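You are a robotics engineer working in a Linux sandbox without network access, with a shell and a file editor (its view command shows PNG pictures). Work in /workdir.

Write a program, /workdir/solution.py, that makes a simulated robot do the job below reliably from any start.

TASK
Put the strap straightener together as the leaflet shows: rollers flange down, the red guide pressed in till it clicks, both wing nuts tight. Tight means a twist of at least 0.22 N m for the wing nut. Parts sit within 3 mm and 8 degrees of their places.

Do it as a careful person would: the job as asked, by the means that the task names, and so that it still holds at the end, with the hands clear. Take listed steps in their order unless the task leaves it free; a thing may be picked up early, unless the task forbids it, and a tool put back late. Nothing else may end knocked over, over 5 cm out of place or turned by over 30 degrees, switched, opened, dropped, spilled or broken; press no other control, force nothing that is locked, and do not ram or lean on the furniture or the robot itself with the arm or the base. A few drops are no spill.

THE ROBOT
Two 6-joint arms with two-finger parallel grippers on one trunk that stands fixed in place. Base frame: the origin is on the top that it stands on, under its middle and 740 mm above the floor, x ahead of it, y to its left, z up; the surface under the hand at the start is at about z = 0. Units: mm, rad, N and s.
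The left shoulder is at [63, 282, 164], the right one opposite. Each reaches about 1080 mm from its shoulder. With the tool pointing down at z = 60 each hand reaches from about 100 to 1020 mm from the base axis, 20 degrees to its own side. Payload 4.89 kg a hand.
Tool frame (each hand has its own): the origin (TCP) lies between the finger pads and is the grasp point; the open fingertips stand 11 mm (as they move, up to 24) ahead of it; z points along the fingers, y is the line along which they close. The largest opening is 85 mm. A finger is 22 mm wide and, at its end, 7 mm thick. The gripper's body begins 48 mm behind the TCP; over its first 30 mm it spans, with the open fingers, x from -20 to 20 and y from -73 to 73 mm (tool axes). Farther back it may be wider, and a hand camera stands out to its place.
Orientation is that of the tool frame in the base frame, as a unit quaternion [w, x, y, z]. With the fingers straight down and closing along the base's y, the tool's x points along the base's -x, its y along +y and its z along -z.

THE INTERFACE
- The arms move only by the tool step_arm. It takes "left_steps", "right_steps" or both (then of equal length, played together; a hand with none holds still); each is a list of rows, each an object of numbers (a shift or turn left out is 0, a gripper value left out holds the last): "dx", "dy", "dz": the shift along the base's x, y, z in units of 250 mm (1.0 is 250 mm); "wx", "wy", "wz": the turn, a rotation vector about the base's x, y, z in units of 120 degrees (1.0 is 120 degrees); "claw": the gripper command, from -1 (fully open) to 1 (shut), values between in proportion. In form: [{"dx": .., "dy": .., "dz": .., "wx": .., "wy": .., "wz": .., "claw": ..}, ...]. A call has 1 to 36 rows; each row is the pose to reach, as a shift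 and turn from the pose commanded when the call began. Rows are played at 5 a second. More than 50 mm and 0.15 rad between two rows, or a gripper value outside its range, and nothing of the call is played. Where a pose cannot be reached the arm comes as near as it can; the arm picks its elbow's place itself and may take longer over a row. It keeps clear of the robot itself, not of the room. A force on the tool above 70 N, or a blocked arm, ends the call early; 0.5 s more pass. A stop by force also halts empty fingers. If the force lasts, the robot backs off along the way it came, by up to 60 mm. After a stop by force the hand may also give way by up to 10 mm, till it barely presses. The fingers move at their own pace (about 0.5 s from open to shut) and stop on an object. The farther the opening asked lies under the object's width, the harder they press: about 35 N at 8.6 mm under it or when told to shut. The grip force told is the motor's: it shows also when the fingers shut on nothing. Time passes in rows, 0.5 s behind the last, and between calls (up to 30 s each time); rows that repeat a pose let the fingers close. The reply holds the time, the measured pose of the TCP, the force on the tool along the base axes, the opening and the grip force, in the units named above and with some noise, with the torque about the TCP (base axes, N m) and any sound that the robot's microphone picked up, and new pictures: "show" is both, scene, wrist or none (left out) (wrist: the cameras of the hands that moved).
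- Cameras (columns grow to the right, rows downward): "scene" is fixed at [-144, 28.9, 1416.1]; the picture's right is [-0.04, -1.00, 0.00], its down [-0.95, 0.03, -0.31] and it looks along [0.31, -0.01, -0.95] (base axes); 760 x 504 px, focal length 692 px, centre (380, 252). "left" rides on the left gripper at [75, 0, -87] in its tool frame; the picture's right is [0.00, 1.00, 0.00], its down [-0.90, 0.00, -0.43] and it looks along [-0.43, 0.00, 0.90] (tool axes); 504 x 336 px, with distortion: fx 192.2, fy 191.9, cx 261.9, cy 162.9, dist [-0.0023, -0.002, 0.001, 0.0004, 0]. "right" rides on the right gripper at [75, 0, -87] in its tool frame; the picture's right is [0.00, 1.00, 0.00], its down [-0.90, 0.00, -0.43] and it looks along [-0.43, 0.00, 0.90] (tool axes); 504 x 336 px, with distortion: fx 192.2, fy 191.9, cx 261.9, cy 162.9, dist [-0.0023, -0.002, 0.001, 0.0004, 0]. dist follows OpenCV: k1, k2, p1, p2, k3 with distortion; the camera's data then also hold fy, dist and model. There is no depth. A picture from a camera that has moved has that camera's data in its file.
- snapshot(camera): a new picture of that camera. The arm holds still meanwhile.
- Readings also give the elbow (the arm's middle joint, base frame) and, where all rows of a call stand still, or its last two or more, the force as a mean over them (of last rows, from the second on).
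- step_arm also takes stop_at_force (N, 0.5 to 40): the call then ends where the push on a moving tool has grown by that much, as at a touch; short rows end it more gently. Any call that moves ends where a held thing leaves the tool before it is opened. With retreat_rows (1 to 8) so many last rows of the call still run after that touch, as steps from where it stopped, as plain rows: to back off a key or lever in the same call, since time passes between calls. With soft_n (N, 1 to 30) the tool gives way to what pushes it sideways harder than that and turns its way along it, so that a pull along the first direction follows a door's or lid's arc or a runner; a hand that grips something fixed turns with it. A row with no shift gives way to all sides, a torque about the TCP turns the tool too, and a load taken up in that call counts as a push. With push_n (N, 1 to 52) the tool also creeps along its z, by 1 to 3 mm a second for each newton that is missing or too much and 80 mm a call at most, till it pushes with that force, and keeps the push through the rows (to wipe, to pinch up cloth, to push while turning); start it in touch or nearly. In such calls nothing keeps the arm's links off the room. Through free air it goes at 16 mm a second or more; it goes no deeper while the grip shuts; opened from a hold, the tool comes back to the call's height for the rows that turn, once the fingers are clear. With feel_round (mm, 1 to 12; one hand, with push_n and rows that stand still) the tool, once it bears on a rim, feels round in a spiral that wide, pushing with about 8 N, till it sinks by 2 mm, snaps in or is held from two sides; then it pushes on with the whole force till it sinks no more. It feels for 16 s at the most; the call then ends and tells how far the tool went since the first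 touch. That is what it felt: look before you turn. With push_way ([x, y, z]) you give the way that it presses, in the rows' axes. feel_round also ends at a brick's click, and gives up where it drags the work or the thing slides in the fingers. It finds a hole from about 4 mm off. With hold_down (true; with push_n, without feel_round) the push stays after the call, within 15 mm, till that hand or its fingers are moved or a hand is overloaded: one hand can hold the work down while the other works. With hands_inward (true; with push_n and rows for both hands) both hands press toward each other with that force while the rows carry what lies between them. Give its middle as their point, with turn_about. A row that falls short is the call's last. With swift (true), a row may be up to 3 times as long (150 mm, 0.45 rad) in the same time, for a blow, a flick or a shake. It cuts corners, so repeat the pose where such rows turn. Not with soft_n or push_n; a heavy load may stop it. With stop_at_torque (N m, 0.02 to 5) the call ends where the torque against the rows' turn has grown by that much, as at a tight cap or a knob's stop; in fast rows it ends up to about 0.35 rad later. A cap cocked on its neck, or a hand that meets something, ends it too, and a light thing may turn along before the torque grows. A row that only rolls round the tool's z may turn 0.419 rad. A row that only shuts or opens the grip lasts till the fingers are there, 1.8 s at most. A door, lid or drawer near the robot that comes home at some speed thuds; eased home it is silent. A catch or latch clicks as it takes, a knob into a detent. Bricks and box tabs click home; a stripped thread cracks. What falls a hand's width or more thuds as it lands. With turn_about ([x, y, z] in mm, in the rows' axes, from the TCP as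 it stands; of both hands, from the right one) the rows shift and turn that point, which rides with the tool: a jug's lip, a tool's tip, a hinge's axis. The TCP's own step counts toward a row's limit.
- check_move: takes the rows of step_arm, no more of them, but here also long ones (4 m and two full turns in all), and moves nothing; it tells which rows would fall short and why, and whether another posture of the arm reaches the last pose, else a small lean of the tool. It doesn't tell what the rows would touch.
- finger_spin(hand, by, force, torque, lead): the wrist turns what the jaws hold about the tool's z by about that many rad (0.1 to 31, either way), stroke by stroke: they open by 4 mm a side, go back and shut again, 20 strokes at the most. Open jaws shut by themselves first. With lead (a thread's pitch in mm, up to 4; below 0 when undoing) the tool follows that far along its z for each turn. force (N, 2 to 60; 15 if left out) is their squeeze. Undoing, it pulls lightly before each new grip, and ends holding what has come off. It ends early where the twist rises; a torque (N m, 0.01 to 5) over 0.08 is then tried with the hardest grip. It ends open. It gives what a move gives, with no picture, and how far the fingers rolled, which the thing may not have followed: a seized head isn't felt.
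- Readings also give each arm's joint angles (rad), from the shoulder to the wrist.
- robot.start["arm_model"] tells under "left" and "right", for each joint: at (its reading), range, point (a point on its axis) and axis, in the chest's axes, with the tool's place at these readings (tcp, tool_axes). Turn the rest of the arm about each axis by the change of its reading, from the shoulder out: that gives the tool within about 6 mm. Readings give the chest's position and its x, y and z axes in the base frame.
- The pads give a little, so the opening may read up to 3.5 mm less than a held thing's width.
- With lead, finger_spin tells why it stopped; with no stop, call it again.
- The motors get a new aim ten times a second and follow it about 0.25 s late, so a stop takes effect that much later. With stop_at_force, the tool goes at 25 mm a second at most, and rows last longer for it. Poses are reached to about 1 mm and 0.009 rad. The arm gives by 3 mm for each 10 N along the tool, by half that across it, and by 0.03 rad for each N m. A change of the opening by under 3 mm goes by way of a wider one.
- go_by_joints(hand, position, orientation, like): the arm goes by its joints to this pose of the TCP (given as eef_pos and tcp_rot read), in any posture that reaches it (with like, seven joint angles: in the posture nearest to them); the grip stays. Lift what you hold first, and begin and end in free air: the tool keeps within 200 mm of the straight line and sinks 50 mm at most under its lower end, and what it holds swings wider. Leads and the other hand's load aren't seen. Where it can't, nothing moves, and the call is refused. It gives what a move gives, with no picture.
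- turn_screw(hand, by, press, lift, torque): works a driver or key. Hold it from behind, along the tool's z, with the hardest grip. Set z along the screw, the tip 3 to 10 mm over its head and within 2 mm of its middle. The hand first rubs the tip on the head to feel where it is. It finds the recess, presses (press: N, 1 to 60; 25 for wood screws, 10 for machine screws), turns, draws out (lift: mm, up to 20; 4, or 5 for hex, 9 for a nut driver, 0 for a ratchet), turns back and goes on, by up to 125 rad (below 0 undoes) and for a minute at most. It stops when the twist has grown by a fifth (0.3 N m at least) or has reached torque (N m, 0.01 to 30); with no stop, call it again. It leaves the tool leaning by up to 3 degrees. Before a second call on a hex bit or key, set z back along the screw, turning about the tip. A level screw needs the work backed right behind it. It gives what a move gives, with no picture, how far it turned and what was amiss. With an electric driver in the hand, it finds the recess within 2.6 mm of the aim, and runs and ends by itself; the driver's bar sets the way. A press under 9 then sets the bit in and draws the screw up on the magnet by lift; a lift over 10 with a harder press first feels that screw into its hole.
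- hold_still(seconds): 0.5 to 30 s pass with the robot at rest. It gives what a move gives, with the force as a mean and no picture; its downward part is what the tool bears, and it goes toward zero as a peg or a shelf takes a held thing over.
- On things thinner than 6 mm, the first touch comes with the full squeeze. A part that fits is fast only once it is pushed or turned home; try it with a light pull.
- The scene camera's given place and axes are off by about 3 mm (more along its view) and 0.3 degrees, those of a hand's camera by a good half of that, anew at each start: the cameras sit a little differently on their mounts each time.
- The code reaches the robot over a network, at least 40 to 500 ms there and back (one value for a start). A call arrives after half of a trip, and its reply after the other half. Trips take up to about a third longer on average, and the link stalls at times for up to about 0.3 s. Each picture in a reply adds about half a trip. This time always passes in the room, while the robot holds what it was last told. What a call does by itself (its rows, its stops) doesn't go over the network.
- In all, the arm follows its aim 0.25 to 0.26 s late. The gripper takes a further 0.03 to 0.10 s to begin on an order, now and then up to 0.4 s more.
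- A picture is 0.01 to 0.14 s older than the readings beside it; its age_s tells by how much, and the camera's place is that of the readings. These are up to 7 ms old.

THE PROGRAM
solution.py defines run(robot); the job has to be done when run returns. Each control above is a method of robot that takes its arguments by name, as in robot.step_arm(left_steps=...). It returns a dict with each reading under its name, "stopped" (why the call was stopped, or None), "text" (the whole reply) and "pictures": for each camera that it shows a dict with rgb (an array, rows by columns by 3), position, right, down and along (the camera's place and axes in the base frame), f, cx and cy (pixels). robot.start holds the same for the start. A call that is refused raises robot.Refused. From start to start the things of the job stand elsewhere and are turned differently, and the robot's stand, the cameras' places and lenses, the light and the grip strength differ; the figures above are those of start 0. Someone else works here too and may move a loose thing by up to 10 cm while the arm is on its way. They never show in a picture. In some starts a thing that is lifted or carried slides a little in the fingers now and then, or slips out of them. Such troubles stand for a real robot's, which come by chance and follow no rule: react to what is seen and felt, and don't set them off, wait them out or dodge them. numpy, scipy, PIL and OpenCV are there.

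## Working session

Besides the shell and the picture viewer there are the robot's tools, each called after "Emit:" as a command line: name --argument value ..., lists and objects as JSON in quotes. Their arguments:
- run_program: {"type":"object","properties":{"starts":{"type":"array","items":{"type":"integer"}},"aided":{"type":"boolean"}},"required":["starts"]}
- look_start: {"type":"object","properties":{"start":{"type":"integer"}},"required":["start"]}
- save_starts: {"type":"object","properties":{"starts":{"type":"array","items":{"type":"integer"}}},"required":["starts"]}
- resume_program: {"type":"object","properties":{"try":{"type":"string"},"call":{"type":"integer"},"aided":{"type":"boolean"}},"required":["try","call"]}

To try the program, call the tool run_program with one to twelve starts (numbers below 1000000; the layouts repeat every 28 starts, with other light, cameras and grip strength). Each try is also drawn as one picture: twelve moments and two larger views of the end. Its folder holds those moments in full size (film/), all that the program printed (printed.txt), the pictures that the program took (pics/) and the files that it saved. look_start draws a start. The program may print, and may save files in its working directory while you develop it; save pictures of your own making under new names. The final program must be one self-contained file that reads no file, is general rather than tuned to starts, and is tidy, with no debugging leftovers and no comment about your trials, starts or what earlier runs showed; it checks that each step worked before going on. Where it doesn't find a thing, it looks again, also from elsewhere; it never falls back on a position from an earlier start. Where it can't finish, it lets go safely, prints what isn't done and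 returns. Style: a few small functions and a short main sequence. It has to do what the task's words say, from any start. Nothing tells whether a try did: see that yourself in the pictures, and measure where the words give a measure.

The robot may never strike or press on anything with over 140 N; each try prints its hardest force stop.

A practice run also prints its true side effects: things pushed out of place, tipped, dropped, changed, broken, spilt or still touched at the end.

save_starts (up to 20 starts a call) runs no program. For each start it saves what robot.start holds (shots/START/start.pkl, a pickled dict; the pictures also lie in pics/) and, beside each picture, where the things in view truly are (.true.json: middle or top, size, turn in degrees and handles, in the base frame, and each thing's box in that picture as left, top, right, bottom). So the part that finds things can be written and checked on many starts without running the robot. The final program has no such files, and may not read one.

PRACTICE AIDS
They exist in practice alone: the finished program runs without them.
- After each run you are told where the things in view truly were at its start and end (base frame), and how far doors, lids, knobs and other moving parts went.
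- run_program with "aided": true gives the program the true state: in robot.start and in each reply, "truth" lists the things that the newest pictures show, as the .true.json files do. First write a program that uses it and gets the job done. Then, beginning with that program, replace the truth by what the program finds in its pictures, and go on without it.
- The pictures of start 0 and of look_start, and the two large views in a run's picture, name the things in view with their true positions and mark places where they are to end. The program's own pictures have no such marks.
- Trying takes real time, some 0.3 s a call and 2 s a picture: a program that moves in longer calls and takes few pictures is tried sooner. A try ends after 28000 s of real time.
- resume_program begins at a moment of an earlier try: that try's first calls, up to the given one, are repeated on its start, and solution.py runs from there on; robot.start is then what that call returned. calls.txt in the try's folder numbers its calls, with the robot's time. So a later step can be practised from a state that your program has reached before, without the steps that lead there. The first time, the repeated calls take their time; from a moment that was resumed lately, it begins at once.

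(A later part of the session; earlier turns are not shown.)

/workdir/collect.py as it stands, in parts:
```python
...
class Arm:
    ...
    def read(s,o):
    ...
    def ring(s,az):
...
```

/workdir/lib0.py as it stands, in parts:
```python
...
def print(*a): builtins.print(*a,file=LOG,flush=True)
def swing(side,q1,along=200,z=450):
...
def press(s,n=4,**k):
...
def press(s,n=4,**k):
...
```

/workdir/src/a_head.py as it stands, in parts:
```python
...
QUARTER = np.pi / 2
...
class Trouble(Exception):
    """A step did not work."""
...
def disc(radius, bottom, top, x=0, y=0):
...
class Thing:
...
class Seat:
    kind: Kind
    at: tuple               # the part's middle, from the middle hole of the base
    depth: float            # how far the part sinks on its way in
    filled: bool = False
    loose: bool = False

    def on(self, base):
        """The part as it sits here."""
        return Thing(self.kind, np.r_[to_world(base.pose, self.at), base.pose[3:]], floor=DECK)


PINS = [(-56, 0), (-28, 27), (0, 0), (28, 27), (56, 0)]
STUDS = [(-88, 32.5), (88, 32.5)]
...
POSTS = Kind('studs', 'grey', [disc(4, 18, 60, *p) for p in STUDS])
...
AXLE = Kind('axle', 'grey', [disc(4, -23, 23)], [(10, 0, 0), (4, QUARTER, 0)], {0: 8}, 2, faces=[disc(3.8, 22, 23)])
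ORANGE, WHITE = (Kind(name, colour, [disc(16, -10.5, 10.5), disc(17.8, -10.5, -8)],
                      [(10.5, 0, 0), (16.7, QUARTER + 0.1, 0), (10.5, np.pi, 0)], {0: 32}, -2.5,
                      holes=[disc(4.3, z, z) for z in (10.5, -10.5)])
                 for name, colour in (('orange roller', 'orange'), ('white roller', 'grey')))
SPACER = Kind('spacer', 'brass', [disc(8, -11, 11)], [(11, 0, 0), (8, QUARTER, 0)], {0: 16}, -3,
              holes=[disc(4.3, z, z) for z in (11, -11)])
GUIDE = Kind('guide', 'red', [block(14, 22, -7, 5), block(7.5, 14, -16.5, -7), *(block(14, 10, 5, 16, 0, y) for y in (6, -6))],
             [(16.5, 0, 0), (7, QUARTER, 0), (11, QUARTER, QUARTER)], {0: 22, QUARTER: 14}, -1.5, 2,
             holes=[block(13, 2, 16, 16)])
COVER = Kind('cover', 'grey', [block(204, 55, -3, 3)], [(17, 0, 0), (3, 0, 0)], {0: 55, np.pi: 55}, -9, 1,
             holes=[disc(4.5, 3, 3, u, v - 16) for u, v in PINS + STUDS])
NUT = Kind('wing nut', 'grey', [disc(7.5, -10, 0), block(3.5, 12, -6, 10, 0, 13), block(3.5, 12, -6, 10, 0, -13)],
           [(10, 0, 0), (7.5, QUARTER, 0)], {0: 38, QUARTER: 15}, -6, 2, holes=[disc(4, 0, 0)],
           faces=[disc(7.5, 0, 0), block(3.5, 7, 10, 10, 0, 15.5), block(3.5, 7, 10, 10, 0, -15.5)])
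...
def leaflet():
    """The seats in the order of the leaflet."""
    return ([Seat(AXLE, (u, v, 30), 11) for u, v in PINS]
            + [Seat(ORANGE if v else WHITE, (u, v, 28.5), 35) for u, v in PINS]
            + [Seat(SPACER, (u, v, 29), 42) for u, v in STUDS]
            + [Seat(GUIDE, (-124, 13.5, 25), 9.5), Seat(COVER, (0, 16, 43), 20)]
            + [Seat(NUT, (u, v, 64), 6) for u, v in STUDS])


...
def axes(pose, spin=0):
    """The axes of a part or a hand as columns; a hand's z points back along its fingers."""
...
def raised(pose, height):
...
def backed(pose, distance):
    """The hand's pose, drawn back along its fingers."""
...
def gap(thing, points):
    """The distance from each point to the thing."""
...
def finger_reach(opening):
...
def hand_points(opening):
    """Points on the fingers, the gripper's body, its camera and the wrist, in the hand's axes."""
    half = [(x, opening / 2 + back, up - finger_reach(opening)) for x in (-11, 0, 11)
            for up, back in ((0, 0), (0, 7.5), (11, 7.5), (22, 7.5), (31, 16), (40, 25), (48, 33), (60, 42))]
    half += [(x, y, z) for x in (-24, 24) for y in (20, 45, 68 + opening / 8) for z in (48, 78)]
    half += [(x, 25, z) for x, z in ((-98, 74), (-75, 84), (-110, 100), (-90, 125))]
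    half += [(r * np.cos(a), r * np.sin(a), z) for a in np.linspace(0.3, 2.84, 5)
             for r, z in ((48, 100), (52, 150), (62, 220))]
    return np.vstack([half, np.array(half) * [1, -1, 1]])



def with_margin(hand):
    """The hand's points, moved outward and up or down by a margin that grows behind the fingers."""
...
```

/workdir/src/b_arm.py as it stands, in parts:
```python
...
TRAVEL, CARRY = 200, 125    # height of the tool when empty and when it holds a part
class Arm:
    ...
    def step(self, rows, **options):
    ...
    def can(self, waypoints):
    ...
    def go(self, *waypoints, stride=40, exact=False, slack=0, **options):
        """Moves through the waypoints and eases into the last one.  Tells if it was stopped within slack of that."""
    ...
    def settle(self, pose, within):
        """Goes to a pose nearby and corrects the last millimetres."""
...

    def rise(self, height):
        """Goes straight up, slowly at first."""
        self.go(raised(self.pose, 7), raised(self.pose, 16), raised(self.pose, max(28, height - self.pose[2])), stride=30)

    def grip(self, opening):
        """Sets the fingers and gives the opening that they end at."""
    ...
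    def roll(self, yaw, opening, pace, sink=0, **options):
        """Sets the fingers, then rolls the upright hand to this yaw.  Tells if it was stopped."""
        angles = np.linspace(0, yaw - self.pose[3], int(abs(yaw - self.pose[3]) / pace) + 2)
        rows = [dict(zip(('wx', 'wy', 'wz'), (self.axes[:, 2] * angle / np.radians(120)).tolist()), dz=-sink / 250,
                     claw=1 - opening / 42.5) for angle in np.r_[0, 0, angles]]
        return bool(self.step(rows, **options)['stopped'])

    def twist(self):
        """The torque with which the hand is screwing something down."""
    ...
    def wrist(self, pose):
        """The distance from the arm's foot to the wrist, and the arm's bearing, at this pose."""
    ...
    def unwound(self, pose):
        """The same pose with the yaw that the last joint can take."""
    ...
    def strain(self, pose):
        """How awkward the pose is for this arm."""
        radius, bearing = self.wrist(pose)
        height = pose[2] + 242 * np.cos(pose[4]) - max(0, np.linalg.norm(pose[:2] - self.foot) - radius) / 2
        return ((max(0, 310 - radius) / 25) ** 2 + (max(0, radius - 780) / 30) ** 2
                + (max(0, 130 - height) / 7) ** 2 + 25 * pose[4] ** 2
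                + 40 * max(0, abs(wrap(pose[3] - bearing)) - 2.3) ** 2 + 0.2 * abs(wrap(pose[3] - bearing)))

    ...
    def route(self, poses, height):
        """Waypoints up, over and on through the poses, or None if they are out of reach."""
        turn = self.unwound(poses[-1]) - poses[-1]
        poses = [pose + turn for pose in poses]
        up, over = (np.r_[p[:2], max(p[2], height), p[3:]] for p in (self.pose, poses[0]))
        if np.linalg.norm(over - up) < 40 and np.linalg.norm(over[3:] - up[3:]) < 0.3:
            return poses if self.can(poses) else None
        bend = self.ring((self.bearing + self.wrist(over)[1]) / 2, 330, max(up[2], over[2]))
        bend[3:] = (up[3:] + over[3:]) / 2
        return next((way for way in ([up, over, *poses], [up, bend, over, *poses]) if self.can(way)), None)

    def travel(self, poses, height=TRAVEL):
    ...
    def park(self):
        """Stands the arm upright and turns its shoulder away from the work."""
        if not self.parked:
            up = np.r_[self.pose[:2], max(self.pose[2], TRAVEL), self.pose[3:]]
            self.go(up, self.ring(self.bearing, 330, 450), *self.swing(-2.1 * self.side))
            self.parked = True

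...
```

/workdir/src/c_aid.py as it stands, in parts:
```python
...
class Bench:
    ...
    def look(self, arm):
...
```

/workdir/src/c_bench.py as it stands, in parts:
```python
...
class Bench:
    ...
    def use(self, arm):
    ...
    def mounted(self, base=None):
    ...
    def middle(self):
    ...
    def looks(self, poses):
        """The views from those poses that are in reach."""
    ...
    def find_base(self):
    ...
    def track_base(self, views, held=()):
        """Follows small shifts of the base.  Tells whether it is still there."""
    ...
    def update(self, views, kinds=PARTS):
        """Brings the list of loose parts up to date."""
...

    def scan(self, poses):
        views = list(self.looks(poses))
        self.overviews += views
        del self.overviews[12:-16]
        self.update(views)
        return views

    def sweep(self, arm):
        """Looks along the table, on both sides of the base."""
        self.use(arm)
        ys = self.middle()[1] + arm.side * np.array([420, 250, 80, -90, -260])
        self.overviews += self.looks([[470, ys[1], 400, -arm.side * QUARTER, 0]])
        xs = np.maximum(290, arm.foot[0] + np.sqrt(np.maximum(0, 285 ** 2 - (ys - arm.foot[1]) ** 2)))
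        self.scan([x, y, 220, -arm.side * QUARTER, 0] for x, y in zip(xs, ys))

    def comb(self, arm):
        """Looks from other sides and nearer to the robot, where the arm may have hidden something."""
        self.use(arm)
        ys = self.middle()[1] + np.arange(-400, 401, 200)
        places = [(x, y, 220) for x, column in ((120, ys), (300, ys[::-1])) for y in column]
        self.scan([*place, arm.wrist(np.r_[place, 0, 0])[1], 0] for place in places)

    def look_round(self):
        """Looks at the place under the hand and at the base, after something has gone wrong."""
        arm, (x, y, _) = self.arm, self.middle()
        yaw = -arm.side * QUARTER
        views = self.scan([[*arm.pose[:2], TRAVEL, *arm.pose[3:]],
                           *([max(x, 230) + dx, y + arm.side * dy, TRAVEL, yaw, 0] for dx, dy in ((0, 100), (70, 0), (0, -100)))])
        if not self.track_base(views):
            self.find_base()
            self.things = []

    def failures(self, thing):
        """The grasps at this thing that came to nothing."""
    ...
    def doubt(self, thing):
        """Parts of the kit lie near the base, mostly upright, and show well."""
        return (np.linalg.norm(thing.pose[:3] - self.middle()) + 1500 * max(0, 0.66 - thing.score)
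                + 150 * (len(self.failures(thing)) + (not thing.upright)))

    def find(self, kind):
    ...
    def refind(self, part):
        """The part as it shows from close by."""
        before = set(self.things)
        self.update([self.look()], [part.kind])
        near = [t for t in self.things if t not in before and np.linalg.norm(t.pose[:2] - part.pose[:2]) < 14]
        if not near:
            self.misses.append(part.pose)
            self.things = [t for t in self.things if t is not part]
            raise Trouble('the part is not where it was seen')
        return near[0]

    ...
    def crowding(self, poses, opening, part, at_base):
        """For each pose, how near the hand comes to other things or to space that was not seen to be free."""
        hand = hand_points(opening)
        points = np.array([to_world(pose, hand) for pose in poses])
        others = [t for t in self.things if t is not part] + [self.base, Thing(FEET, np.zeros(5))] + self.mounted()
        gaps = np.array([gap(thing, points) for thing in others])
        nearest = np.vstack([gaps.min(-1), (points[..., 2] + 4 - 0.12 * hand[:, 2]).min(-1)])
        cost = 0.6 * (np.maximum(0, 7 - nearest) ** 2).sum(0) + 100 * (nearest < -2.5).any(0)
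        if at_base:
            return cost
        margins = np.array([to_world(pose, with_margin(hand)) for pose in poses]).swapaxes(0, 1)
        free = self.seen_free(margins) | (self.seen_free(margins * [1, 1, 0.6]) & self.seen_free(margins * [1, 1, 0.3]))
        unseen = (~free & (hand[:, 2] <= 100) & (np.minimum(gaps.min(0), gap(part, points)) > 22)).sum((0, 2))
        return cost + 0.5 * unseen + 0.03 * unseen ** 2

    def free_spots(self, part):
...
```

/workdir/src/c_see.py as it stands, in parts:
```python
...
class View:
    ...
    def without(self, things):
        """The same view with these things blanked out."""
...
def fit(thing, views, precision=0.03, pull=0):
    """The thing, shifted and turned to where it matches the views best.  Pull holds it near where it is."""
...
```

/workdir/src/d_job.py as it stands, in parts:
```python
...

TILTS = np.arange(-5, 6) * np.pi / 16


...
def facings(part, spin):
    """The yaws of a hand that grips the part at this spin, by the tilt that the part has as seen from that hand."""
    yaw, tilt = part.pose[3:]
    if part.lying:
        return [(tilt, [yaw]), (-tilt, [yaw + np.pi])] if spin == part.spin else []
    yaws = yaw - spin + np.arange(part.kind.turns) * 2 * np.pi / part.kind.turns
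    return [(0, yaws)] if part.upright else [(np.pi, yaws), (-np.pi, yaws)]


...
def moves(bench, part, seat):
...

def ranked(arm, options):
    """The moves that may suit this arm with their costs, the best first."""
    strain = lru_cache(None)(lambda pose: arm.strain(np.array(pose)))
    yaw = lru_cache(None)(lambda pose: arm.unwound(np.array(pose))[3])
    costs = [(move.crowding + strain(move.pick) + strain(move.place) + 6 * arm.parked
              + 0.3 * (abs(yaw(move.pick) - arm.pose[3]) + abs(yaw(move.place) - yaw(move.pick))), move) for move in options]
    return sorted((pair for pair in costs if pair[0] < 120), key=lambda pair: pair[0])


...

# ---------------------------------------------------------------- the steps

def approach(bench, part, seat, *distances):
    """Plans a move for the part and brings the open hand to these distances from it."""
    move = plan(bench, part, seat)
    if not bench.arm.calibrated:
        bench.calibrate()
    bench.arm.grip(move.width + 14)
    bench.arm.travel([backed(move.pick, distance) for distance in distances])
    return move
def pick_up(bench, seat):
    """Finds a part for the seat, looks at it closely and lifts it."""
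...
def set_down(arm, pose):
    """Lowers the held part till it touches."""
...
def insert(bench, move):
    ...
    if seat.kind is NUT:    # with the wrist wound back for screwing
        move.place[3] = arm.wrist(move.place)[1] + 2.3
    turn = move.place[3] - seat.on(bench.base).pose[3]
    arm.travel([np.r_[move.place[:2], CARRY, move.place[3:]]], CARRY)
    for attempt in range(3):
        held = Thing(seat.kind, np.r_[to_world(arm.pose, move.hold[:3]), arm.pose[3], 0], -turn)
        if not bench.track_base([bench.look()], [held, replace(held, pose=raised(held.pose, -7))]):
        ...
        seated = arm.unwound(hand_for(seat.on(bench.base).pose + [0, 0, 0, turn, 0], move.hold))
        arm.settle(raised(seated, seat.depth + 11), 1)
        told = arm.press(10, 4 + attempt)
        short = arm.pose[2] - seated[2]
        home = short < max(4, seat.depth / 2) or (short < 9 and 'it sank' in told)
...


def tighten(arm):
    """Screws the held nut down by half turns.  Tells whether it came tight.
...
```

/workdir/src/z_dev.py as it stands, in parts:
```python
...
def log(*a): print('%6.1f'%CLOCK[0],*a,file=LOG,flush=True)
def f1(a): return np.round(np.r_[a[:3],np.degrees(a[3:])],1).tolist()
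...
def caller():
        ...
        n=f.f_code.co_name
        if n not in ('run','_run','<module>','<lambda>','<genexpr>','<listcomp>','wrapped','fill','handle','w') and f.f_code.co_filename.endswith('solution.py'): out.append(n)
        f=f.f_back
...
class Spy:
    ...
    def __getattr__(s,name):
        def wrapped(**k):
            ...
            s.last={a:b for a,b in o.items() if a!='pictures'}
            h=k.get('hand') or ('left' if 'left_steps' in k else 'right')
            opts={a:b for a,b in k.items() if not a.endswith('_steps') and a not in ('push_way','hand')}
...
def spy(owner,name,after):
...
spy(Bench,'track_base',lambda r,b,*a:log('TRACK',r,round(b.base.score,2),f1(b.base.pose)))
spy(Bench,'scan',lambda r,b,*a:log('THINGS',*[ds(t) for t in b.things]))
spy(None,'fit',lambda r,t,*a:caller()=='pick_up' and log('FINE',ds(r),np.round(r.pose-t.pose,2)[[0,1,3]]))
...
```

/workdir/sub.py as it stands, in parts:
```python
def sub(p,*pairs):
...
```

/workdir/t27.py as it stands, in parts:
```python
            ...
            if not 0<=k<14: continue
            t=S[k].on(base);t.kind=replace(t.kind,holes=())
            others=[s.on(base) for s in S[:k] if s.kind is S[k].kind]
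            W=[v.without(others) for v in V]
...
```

View /workdir/v/a.png

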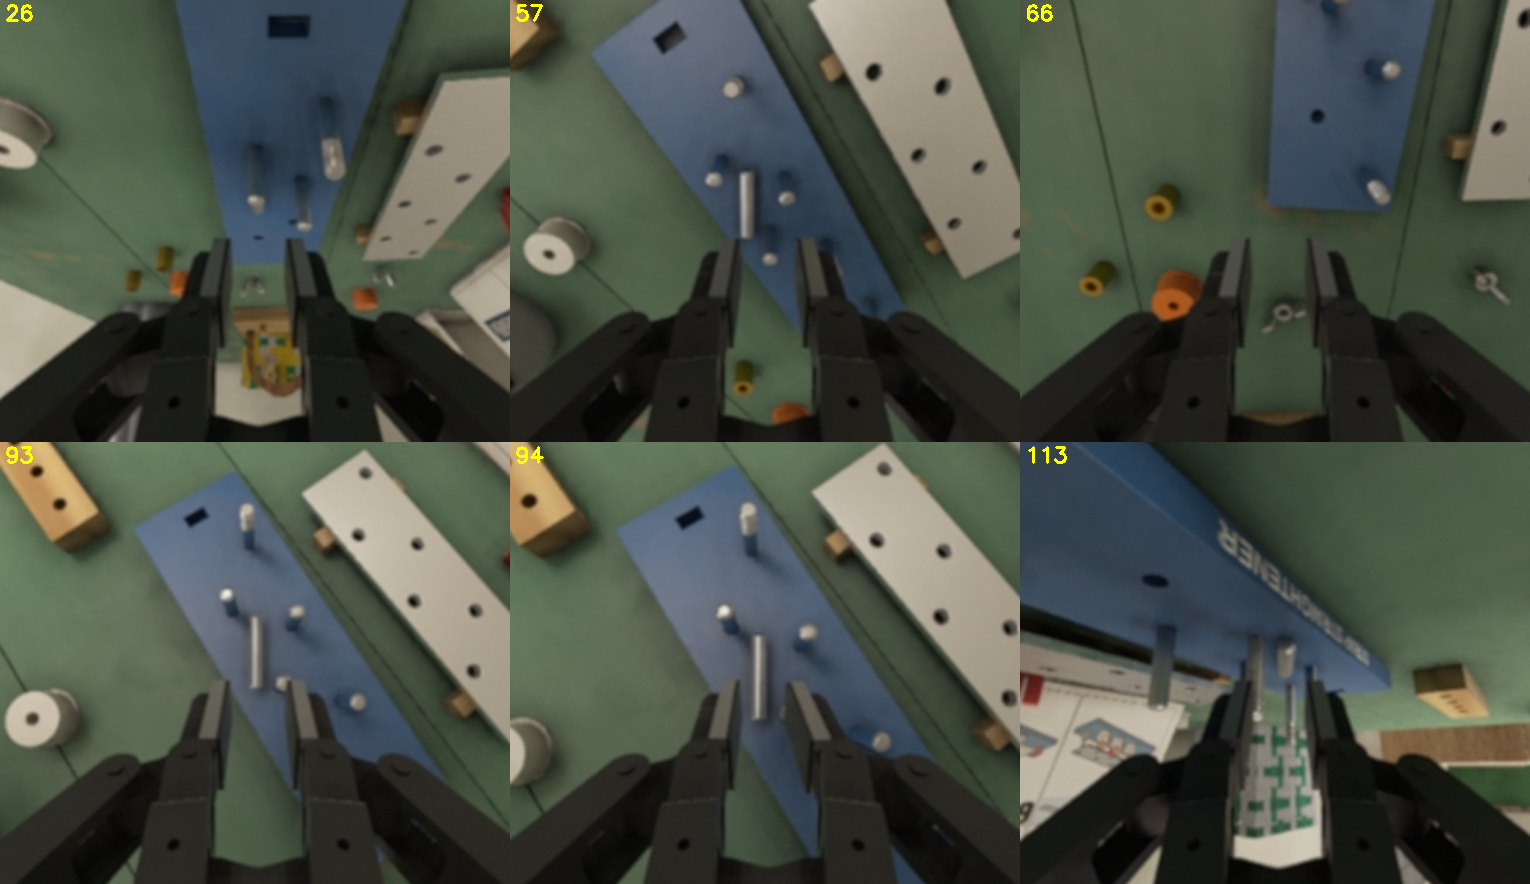

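```bash
cd /workdir && python3 - <<'E'
s=open('t27.py').read()
s=s.replace("t=S[k].on(base);t.kind=replace(t.kind,holes=())","t=S[k].on(base);t.kind=replace(t.kind,holes=(),faces=[disc(8,9,11)] if t.kind is SPACER else t.kind.faces)")
s=s.replace("others=[s.on(base) for s in S[:k] if s.kind is S[k].kind]","others=[Thing(POSTS,base.pose)]+[s.on(base) for s in S[:k]]")
open('t27.py','w').write(s)
E
python3 t27.py 2>&1 | cut -c1-200 | grep -A2 -E "spacer|cover|roller"
```

```text
cover post 9 9 
  filled low [(0.63, '25_13:76'), (0.65, '25_7:71'), (0.71, '25_6:70'), (0.72, '25_9:80'), (0.74, '25_4:76')] 
  empty high [(-0.0, '25_5:76'), (-0.0, '25_7:67'), (-0.0, '25_8:72'), (0.01, '25_9:76')]
--
orange roller post 19 23 
  filled low [(0.51, '25_5:43'), (0.56, '25_7:43'), (0.65, '25_4:48'), (0.68, '25_5:60'), (0.73, '25_9:51')] 
  empty high [(-0.0, '25_8:34'), (-0.0, '25_8:42'), (-0.0, '25_9:47'), (-0.0, '25_9:56')]
orange roller round 1 1 
  filled low [(0.61, '25_5:52')] 
  empty high [(-0.0, '25_1:44')]
spacer post 18 18 
  filled low [(0.12, '25_8:68'), (0.43, '25_13:64'), (0.44, '25_13:68'), (0.46, '25_4:64'), (0.46, '25_6:62')] 
  empty high [(-0.0, '25_8:54'), (-0.0, '25_8:58'), (-0.0, '25_9:64'), (-0.0, '25_9:68')]
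spacer round 1 2 
  filled low [(0.28, '25_8:64')] 
  empty high [(-0.0, '25_13:60'), (-0.0, '25_8:64')]
white roller post 32 29 
  filled low [(0.51, '25_2:38'), (0.58, '25_7:47'), (0.59, '25_5:39'), (0.6, '25_2:46'), (0.6, '25_7:39')] 
  empty high [(-0.0, '25_9:51'), (-0.0, '25_9:60'), (0.01, '25_4:48'), (0.02, '25_5:43')]
white roller round 2 2 
  filled low [(0.47, '25_13:60'), (0.81, '25_1:44')] 
  empty high [(-0.01, '25_15:37'), (-0.01, '25_5:52')]
```

```bash
cd /workdir && cp -r src src_025 && cat sub.py && python3 - <<'E'
from sub import sub
sub('a_head',
"""    depth: float            # how far the part sinks on its way in
    filled: bool = False
    loose: bool = False
""","""    depth: float            # how far the part sinks on its way in
    plain: float = 1        # the match at which a look alone proves that the part is home
    visited: bool = False
    filled: bool = False
""",
"""    return ([Seat(AXLE, (u, v, 30), 11) for u, v in PINS]
            + [Seat(ORANGE if v else WHITE, (u, v, 28.5), 35) for u, v in PINS]
            + [Seat(SPACER, (u, v, 29), 42) for u, v in STUDS]
            + [Seat(GUIDE, (-124, 13.5, 25), 9.5), Seat(COVER, (0, 16, 43), 20)]""",
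"""    return ([Seat(AXLE, (u, v, 30), 11, 0.48) for u, v in PINS]
            + [Seat(ORANGE if v else WHITE, (u, v, 28.5), 35, 0.42) for u, v in PINS]
            + [Seat(SPACER, (u, v, 29), 42, 0.15) for u, v in STUDS]
            + [Seat(GUIDE, (-124, 13.5, 25), 9.5), Seat(COVER, (0, 16, 43), 20, 0.58)]""",
"{0: 38, QUARTER: 15}, -6, 2,","{0: 38, QUARTER: 15}, -8, 2,",
"""    half = [(x, opening / 2 + back, up - finger_reach(opening)) for x in (-11, 0, 11)
            for up, back in ((0, 0), (0, 7.5), (11, 7.5), (22, 7.5), (31, 16), (40, 25), (48, 33), (60, 42))]
""","""    inside = [(up, back) for up in range(0, 45, 11) for back in (0, 7.5)]
    half = [(x, opening / 2 + back, up - finger_reach(opening)) for x in (-11, -4, 4, 11)
            for up, back in (*inside, (31, 16), (40, 25), (48, 33), (60, 42))]
""",
"""    return np.vstack([half, np.array(half) * [1, -1, 1]])



""","""    return np.vstack([half, np.array(half) * [1, -1, 1]])


""")
sub('b_arm',
'''    def rise(self, height):
        """Goes straight up, slowly at first."""
        self.go(raised(self.pose, 7), raised(self.pose, 16), raised(self.pose, max(28, height - self.pose[2])), stride=30)
''','''    def above(self, height):
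        """The pose at this height: straight up or, where the arm is in its own way, back along the fingers."""
        lift = max(0, height - self.pose[2])
        up = raised(self.pose, lift)
        return up if lift < 5 or abs(self.pose[4]) < 0.3 or self.can([up]) else backed(self.pose, lift / np.cos(self.pose[4]))

    def rise(self, height):
        """Goes up, slowly at first."""
        self.go(raised(self.pose, 7), raised(self.pose, 16), self.above(max(self.pose[2] + 28, height)), stride=30)
''',
'''        """Sets the fingers, then rolls the upright hand to this yaw.  Tells if it was stopped."""
        angles = np.linspace(0, yaw - self.pose[3], int(abs(yaw - self.pose[3]) / pace) + 2)
        rows = [dict(zip(('wx', 'wy', 'wz'), (self.axes[:, 2] * angle / np.radians(120)).tolist()), dz=-sink / 250,
                     claw=1 - opening / 42.5) for angle in np.r_[0, 0, angles]]
        return bool(self.step(rows, **options)['stopped'])
''','''        """Sets the fingers, then rolls the upright hand to this yaw.  Tells if a rising torque stopped it."""
        angles = np.linspace(0, yaw - self.pose[3], int(abs(yaw - self.pose[3]) / pace) + 2)
        rows = [dict(zip(('wx', 'wy', 'wz'), (self.axes[:, 2] * angle / np.radians(120)).tolist()), dz=-sink / 250)
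                for angle in angles]
        stopped = self.step([{'claw': 1 - opening / 42.5}] * 2 + rows, **options)['stopped']
        if stopped and 'torque grew' not in stopped:
            raise Trouble(stopped)
        return bool(stopped)
''',
"(max(0, 130 - height) / 7) ** 2 + 25 * pose[4] ** 2","(max(0, 190 - height) / 10) ** 2 + 30 * pose[4] ** 2",
"        up, over = (np.r_[p[:2], max(p[2], height), p[3:]] for p in (self.pose, poses[0]))\n",
"        up, over = self.above(height), raised(poses[0], max(0, height - poses[0][2]))\n",
'''            up = np.r_[self.pose[:2], max(self.pose[2], TRAVEL), self.pose[3:]]
            self.go(up, self.ring(self.bearing, 330, 450), *self.swing(-2.1 * self.side))
''','''            self.travel([self.ring(-0.3 * self.side, 330, 400)])
            self.go(*self.swing(-2.1 * self.side))
''')
sub('c_bench',
'''    def look_round(self):
        """Looks at the place under the hand and at the base, after something has gone wrong."""
        arm, (x, y, _) = self.arm, self.middle()
        yaw = -arm.side * QUARTER
        views = self.scan([[*arm.pose[:2], TRAVEL, *arm.pose[3:]],
                           *([max(x, 230) + dx, y + arm.side * dy, TRAVEL, yaw, 0] for dx, dy in ((0, 100), (70, 0), (0, -100)))])
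        if not self.track_base(views):
            self.find_base()
            self.things = []
''','''    def shows(self, seat, views):
        """How well a part shows in the seat."""
        others = [thing for thing in self.mounted() if gap(seat.on(self.base), thing.pose[:3]) > 0 or thing.kind is not seat.kind]
        return fit(seat.on(self.base), [view.without(others) for view in views], 0.1, pull=0.05).score

    def look_round(self, seat):
        """Looks at the place under the hand, at the base and at the seat, where something may have gone wrong."""
        arm, (x, y, _) = self.arm, self.middle()
        places = [(max(x, 230) + dx, y + arm.side * dy) for dx, dy in ((0, 100), (70, 0), (0, -100))]
        views = list(self.looks([arm.above(TRAVEL), *([*place, TRAVEL, -arm.side * QUARTER, 0] for place in places)]))
        if not self.track_base(views):
            self.find_base()
            self.things = []
        elif seat.visited and seat.kind is not NUT:
            seat.filled = self.shows(seat, views) > (0.1 if seat.filled else seat.plain)
        self.keep(views)
''',
'''    def scan(self, poses):
        views = list(self.looks(poses))
        self.overviews += views
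        del self.overviews[12:-16]
        self.update(views)
        return views
''','''    def keep(self, views):
        views = list(views)
        self.overviews += views
        del self.overviews[12:-16]
        self.update(views)
''',
"        self.scan([x, y, 220, -arm.side * QUARTER, 0] for x, y in zip(xs, ys))","        self.keep(self.looks([x, y, 220, -arm.side * QUARTER, 0] for x, y in zip(xs, ys)))",
"        self.scan([*place, arm.wrist(np.r_[place, 0, 0])[1], 0] for place in places)","        self.keep(self.looks([*place, arm.wrist(np.r_[place, 0, 0])[1], 0] for place in places))",
'''        """Parts of the kit lie near the base, mostly upright, and show well."""
        return (np.linalg.norm(thing.pose[:3] - self.middle()) + 1500 * max(0, 0.66 - thing.score)
                + 150 * (len(self.failures(thing)) + (not thing.upright)))
''','''        """Parts of the kit lie near the base, mostly upright, and show well.  One that is on the base comes first."""
        return (np.linalg.norm(thing.pose[:3] - self.middle()) + 1500 * max(0, 0.66 - thing.score)
                + 150 * (len(self.failures(thing)) + (not thing.upright)) - 300 * (gap(self.base, thing.pose[:3] * [1, 1, 0]) <= 0))
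''',
"            self.misses.append(part.pose)\n            self.things","            self.misses.append(np.r_[part.pose[:3], self.arm.pose[3:]])\n            self.things",
'''        unseen = (~free & (hand[:, 2] <= 100) & (np.minimum(gaps.min(0), gap(part, points)) > 22)).sum((0, 2))
        return cost + 0.5 * unseen + 0.03 * unseen ** 2
''','''        known = (np.minimum(gaps.min(0), gap(part, points)) < 22) | (gap(self.base, points * [1, 1, 0]) < 90)
        unseen = (~free & ~known & (hand[:, 2] <= 100)).sum((0, 2))
        return cost + 70 * np.tanh(unseen / 170 + (unseen / 55) ** 2)
''')
s=open('src/d_job.py').read()
a=s.index('def ranked(');b=s.index('# ---------------------------------------------------------------- the steps')
s=s[:a]+'''def ranked(arms, options):
    """The moves with the arms that they may suit: the better ones first, but with few changes of arm."""
    strain = lru_cache(None)(lambda arm, pose: arm.strain(np.array(pose)))
    yaw = lru_cache(None)(lambda arm, pose: arm.unwound(np.array(pose))[3])

    def cost(arm, move):
        turning = abs(yaw(arm, move.pick) - arm.pose[3]) + abs(yaw(arm, move.place) - yaw(arm, move.pick))
        view = 20 * max(0, move.pick[4]) ** 2   # tilted this way, the camera sees the part at a glancing angle
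        return move.crowding + strain(arm, move.pick) + strain(arm, move.place) + view + 0.3 * turning + 6 * arm.parked
    choices = [(cost(arm, move), arm, move) for move in options for arm in arms]
    return sorted((choice for choice in choices if choice[0] < 150), key=lambda c: (c[0] // 15, c[1].parked, c[0]))


def plan(bench, part, seat):
    """The best move that is in reach; the arm for it is made ready."""
    can_pick = lru_cache(None)(lambda arm, pose: arm.route([backed(np.array(pose), 70), np.array(pose)], TRAVEL))
    can_place = lru_cache(None)(lambda arm, pose: arm.route([raised(np.array(pose), 60), np.array(pose)], TRAVEL))
    direct = part.upright or (part.kind is AXLE and not part.floor)
    for target in (seat, None) if direct else (None,):
        for _, arm, move in ranked(bench.arms, moves(bench, part, target)):
            bench.use(arm)
            if can_pick(arm, move.pick) and can_place(arm, move.place):
                return replace(move, pick=arm.unwound(np.array(move.pick)), place=np.array(move.place))
    bench.misses.append(part.pose)
    raise Trouble('no grasp is in reach')


'''+s[b:]
a=s.index('def tighten(')
s=s[:a]+'''def feel_for_nut(bench, seat):
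    """Closes the fingers round the stud.  Tells whether a nut is on it."""
    arm, pose = bench.arm, np.r_[seat.on(bench.base).pose[:2], HUB, 0, 0]
    pose[3] = arm.wrist(pose)[1] + WOUND
    arm.grip(52)
    arm.travel([raised(pose, 40)])
    seat.visited = not arm.go(pose, stride=9, exact=True, slack=45, stop_at_force=5) and arm.grip(0) > 12
    if not seat.visited:
        let_go(arm)
    return seat.visited


def tighten(arm):
    """Screws the held nut down by half turns.  The fingers grip across the hub, so that their edges bear on the wings."""
    for _ in range(20):
        stopped = arm.roll(max(arm.pose[3] - np.pi, arm.bearing - WOUND), 0, 0.16, stop_at_torque=0.25)
        by_the_tips = arm.opening > 33
        if arm.opening < 12:
            raise Trouble('the fingers have lost the nut')
        for _ in range(6 if stopped and not by_the_tips else 0):
            arm.roll(arm.pose[3] - 0.1, 0, 0.05)
            if arm.twist() > TIGHT and arm.opening > 12:
                return
        across = arm.pose[3] + QUARTER * by_the_tips
        arm.roll(across + (arm.bearing + WOUND + 0.3 - across) // np.pi * np.pi, 48, 0.4, sink=arm.pose[2] - HUB)
    raise Trouble('the nut does not come tight')


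def let_go(arm):
    arm.grip(arm.opening + 5)
    if arm.pose[2] < CARRY - 5:
        arm.rise(CARRY)


def bring(bench, seat):
    """Takes a part to the seat, or only to a better position on the table.  Tells whether it is in the seat."""
    move = pick_up(bench, seat)
    arm = bench.arm
    try:
        if move.seat:
            insert(bench, move)
        else:
            set_down(arm, move.place)
    except Trouble:
        if arm.opening > move.width - 4:
            arm.rise(CARRY)
            set_down(arm, move.pick)
        raise
    return bool(move.seat)


def mount(bench, seat):
    """One try at the seat.  Tells whether the part was both felt and seen to be home."""
    if not (seat.kind is NUT and seat.visited and feel_for_nut(bench, seat)) and not bring(bench, seat):
        return False
    if seat.kind is NUT:
        tighten(bench.arm)
    seat.filled = True
    let_go(bench.arm)
    views = [bench.look()]
    return bench.track_base(views) and (seat.kind is NUT or bench.shows(seat, views) > min(0.3, seat.plain))


def fill(bench, seat):
    for attempt in range(12):
        try:
            if attempt:
                let_go(bench.arm)
                bench.look_round(seat)
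            if seat.filled or mount(bench, seat):
                return
        except (Trouble, bench.robot.Refused) as trouble:
            print(f'{seat.kind.name}: {trouble}')


def run(robot):
    bench = Bench(robot)
    try:
        bench.find_base()
        bench.sweep(bench.arm)
        for seat in bench.seats:
            fill(bench, seat)
            if not seat.filled:
                break
        let_go(bench.arm)
        bench.arm.rise(170)
    except (Trouble, robot.Refused) as trouble:
        print(trouble)
    missing = [seat.kind.name for seat in bench.seats if not seat.filled]
    print('Not done: ' + ', '.join(missing) if missing else 'The straightener is put together.')
'''
open('src/d_job.py','w').write(s)
sub('d_job',
"TILTS = np.arange(-5, 6) * np.pi / 16\n","TILTS = np.arange(-5, 6) * np.pi / 16\n",
"""        return [(tilt, [yaw]), (-tilt, [yaw + np.pi])] if spin == part.spin else []
""","""        ways = (0, np.pi) if part.kind in (AXLE, SPACER) else (0,)     # these are alike at both ends
        return [(tilt, yaw + np.array(ways)), (-tilt, yaw + np.pi + np.array(ways))] if spin == part.spin else []
""",
"# ---------------------------------------------------------------- the steps\n\n","""# ---------------------------------------------------------------- the steps

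AIMS = (0, 0), (0, 0), (2, 0), (-1, 1.7), (-1, -1.7)    # where to feel for a seat, one after the other
HUB = 73.5      # height of the tool with the fingertips round a nut, just clear of the cover
WOUND = 2.3     # how far the wrist turns either way
TIGHT = 0.36    # N m, with a margin for the noise of the reading


""",
"arm.wrist(move.place)[1] + 2.3","arm.wrist(move.place)[1] + WOUND",
"    for attempt in range(3):\n        held","    seat.visited = True\n    for aim in AIMS:\n        held",
"""        arm.settle(raised(seated, seat.depth + 11), 1)
        told = arm.press(10, 4 + attempt)
""","""        arm.settle(seated + [*aim, seat.depth + 11, 0, 0], 1)
        told = arm.press(10, 4)
""")
sub('z_dev',"spy(Bench,'scan',","spy(Bench,'shows',lambda r,b,s,v:log('SHOWS',s.kind.name,len(v),round(r,2)))\nspy(Bench,'keep',",
"'fill','handle','w'","'fill','mount','bring','w'",
"h=k.get('hand') or ('left' if 'left_steps' in k else 'right')","h=B[0].arm.name if name=='hold_still' else 'left' if 'left_steps' in k else 'right'")
E
cat > src/t_drop.py <<'E'

_insert=insert;_done=set();_rng=[]
GROUPS=[(1,3,4,12),(5,7,8,9),(10,11,13),(2,6,14,15)]
def insert(bench,move):
    if not _rng:
        _rng.append(np.random.default_rng(int(abs(bench.robot.start['left_eef_pos'][0]*1000+bench.base.pose[0]*977))));_rng.append(GROUPS[_rng[0].integers(len(GROUPS))]);log('GROUP',_rng[1])
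    rng,group=_rng;k=bench.seats.index(move.seat);arm=bench.arm
    if k in group and k not in _done:
        _done.add(k);mode=rng.random()
        if move.seat.kind is NUT: move.place[3]=arm.wrist(move.place)[1]+WOUND
        goal=arm.unwound(np.r_[move.place[:2]+rng.normal(0,1.5,2),CARRY,move.place[3:]])
        if mode<.25: goal=arm.unwound(arm.pose+(goal-arm.pose)*rng.random())
        else:
            move.seat.visited=True
            if mode>.65: goal[2]=rng.uniform(move.place[2]+move.seat.depth+8,CARRY)
        arm.travel([goal],CARRY);arm.grip(arm.opening+6);arm.grip(0)
        raise Trouble('DROPPED %s %d at %s'%(move.seat.kind.name,k,f1(goal)))
    _insert(bench,move)
E
./mk z_dev t_drop; grep -n "scan\|loose" src/[a-d]_*.py
```

```text
def sub(p,*pairs):
    p='/workdir/src/'+p+'.py';s=open(p).read()
    for a,b in zip(pairs[::2],pairs[1::2]):
        assert s.count(a)==1,(p,a,s.count(a))
        s=s.replace(a,b)
    open(p,'w').write(s)
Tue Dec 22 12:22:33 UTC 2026
src/c_bench.py:82:        """Brings the list of loose parts up to date."""
src/c_bench.py:139:        """The least doubtful loose part of this kind.  The more doubt there is, the longer it searches."""
```

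```bash
cd /workdir; ls; ls runs | tail -5; cat mk; cat sm; wc -l src/*; 
```

```text
ba0.py
collect.py
ds.py
final.py
geo.py
lg
lib0.py
mk
mont.py
mounts.pkl
off.py
pics
runs
shots
sm
solution.py
src
src_025
start0
sub.py
t1.py
t10.py
t11.py
t12.py
t13.py
t14.py
t15.py
t16.py
t17.py
t18.py
t19.py
t2.py
t20.py
t21.py
t22.py
t23.py
t24.py
t25.py
t26.py
t27.py
t28.py
t3.py
t4.py
t5.py
t6.py
t7.py
t8.py
t9.py
tr.py
v
025_start5
025_start6
025_start7
025_start8
025_start9
#!/bin/sh
cd /workdir; cat src/a_head.py src/b_arm.py src/c_see.py src/c_bench.py src/d_job.py > final.py; cp final.py solution.py; for f in "$@"; do cat src/$f.py >> solution.py; done; (cd /tmp; python3 -c "import sys;sys.path.insert(0,'/workdir');import solution"); date
#!/bin/bash
# troubles of a run, compactly
for d in runs/$1*; do echo "== $d $(grep -c PIC $d/log.txt) pics, $(tail -1 $d/log.txt|cut -c1-30)"; grep -E "TROUBLE|RELAY|CALIB|TRACK False" $d/log.txt | sed 's/; the commanded pose.*//; s/TROUBLE/!/' | cut -c1-${3:-170} | head -${2:-12}; done
  179 src/a_head.py
  169 src/b_arm.py
  121 src/c_aid.py
  188 src/c_bench.py
  210 src/c_see.py
  264 src/d_job.py
   18 src/t_drop.py
   22 src/t_nut.py
   23 src/t_park.py
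   13 src/t_x.py
   49 src/z_dev.py
 1256 total
```

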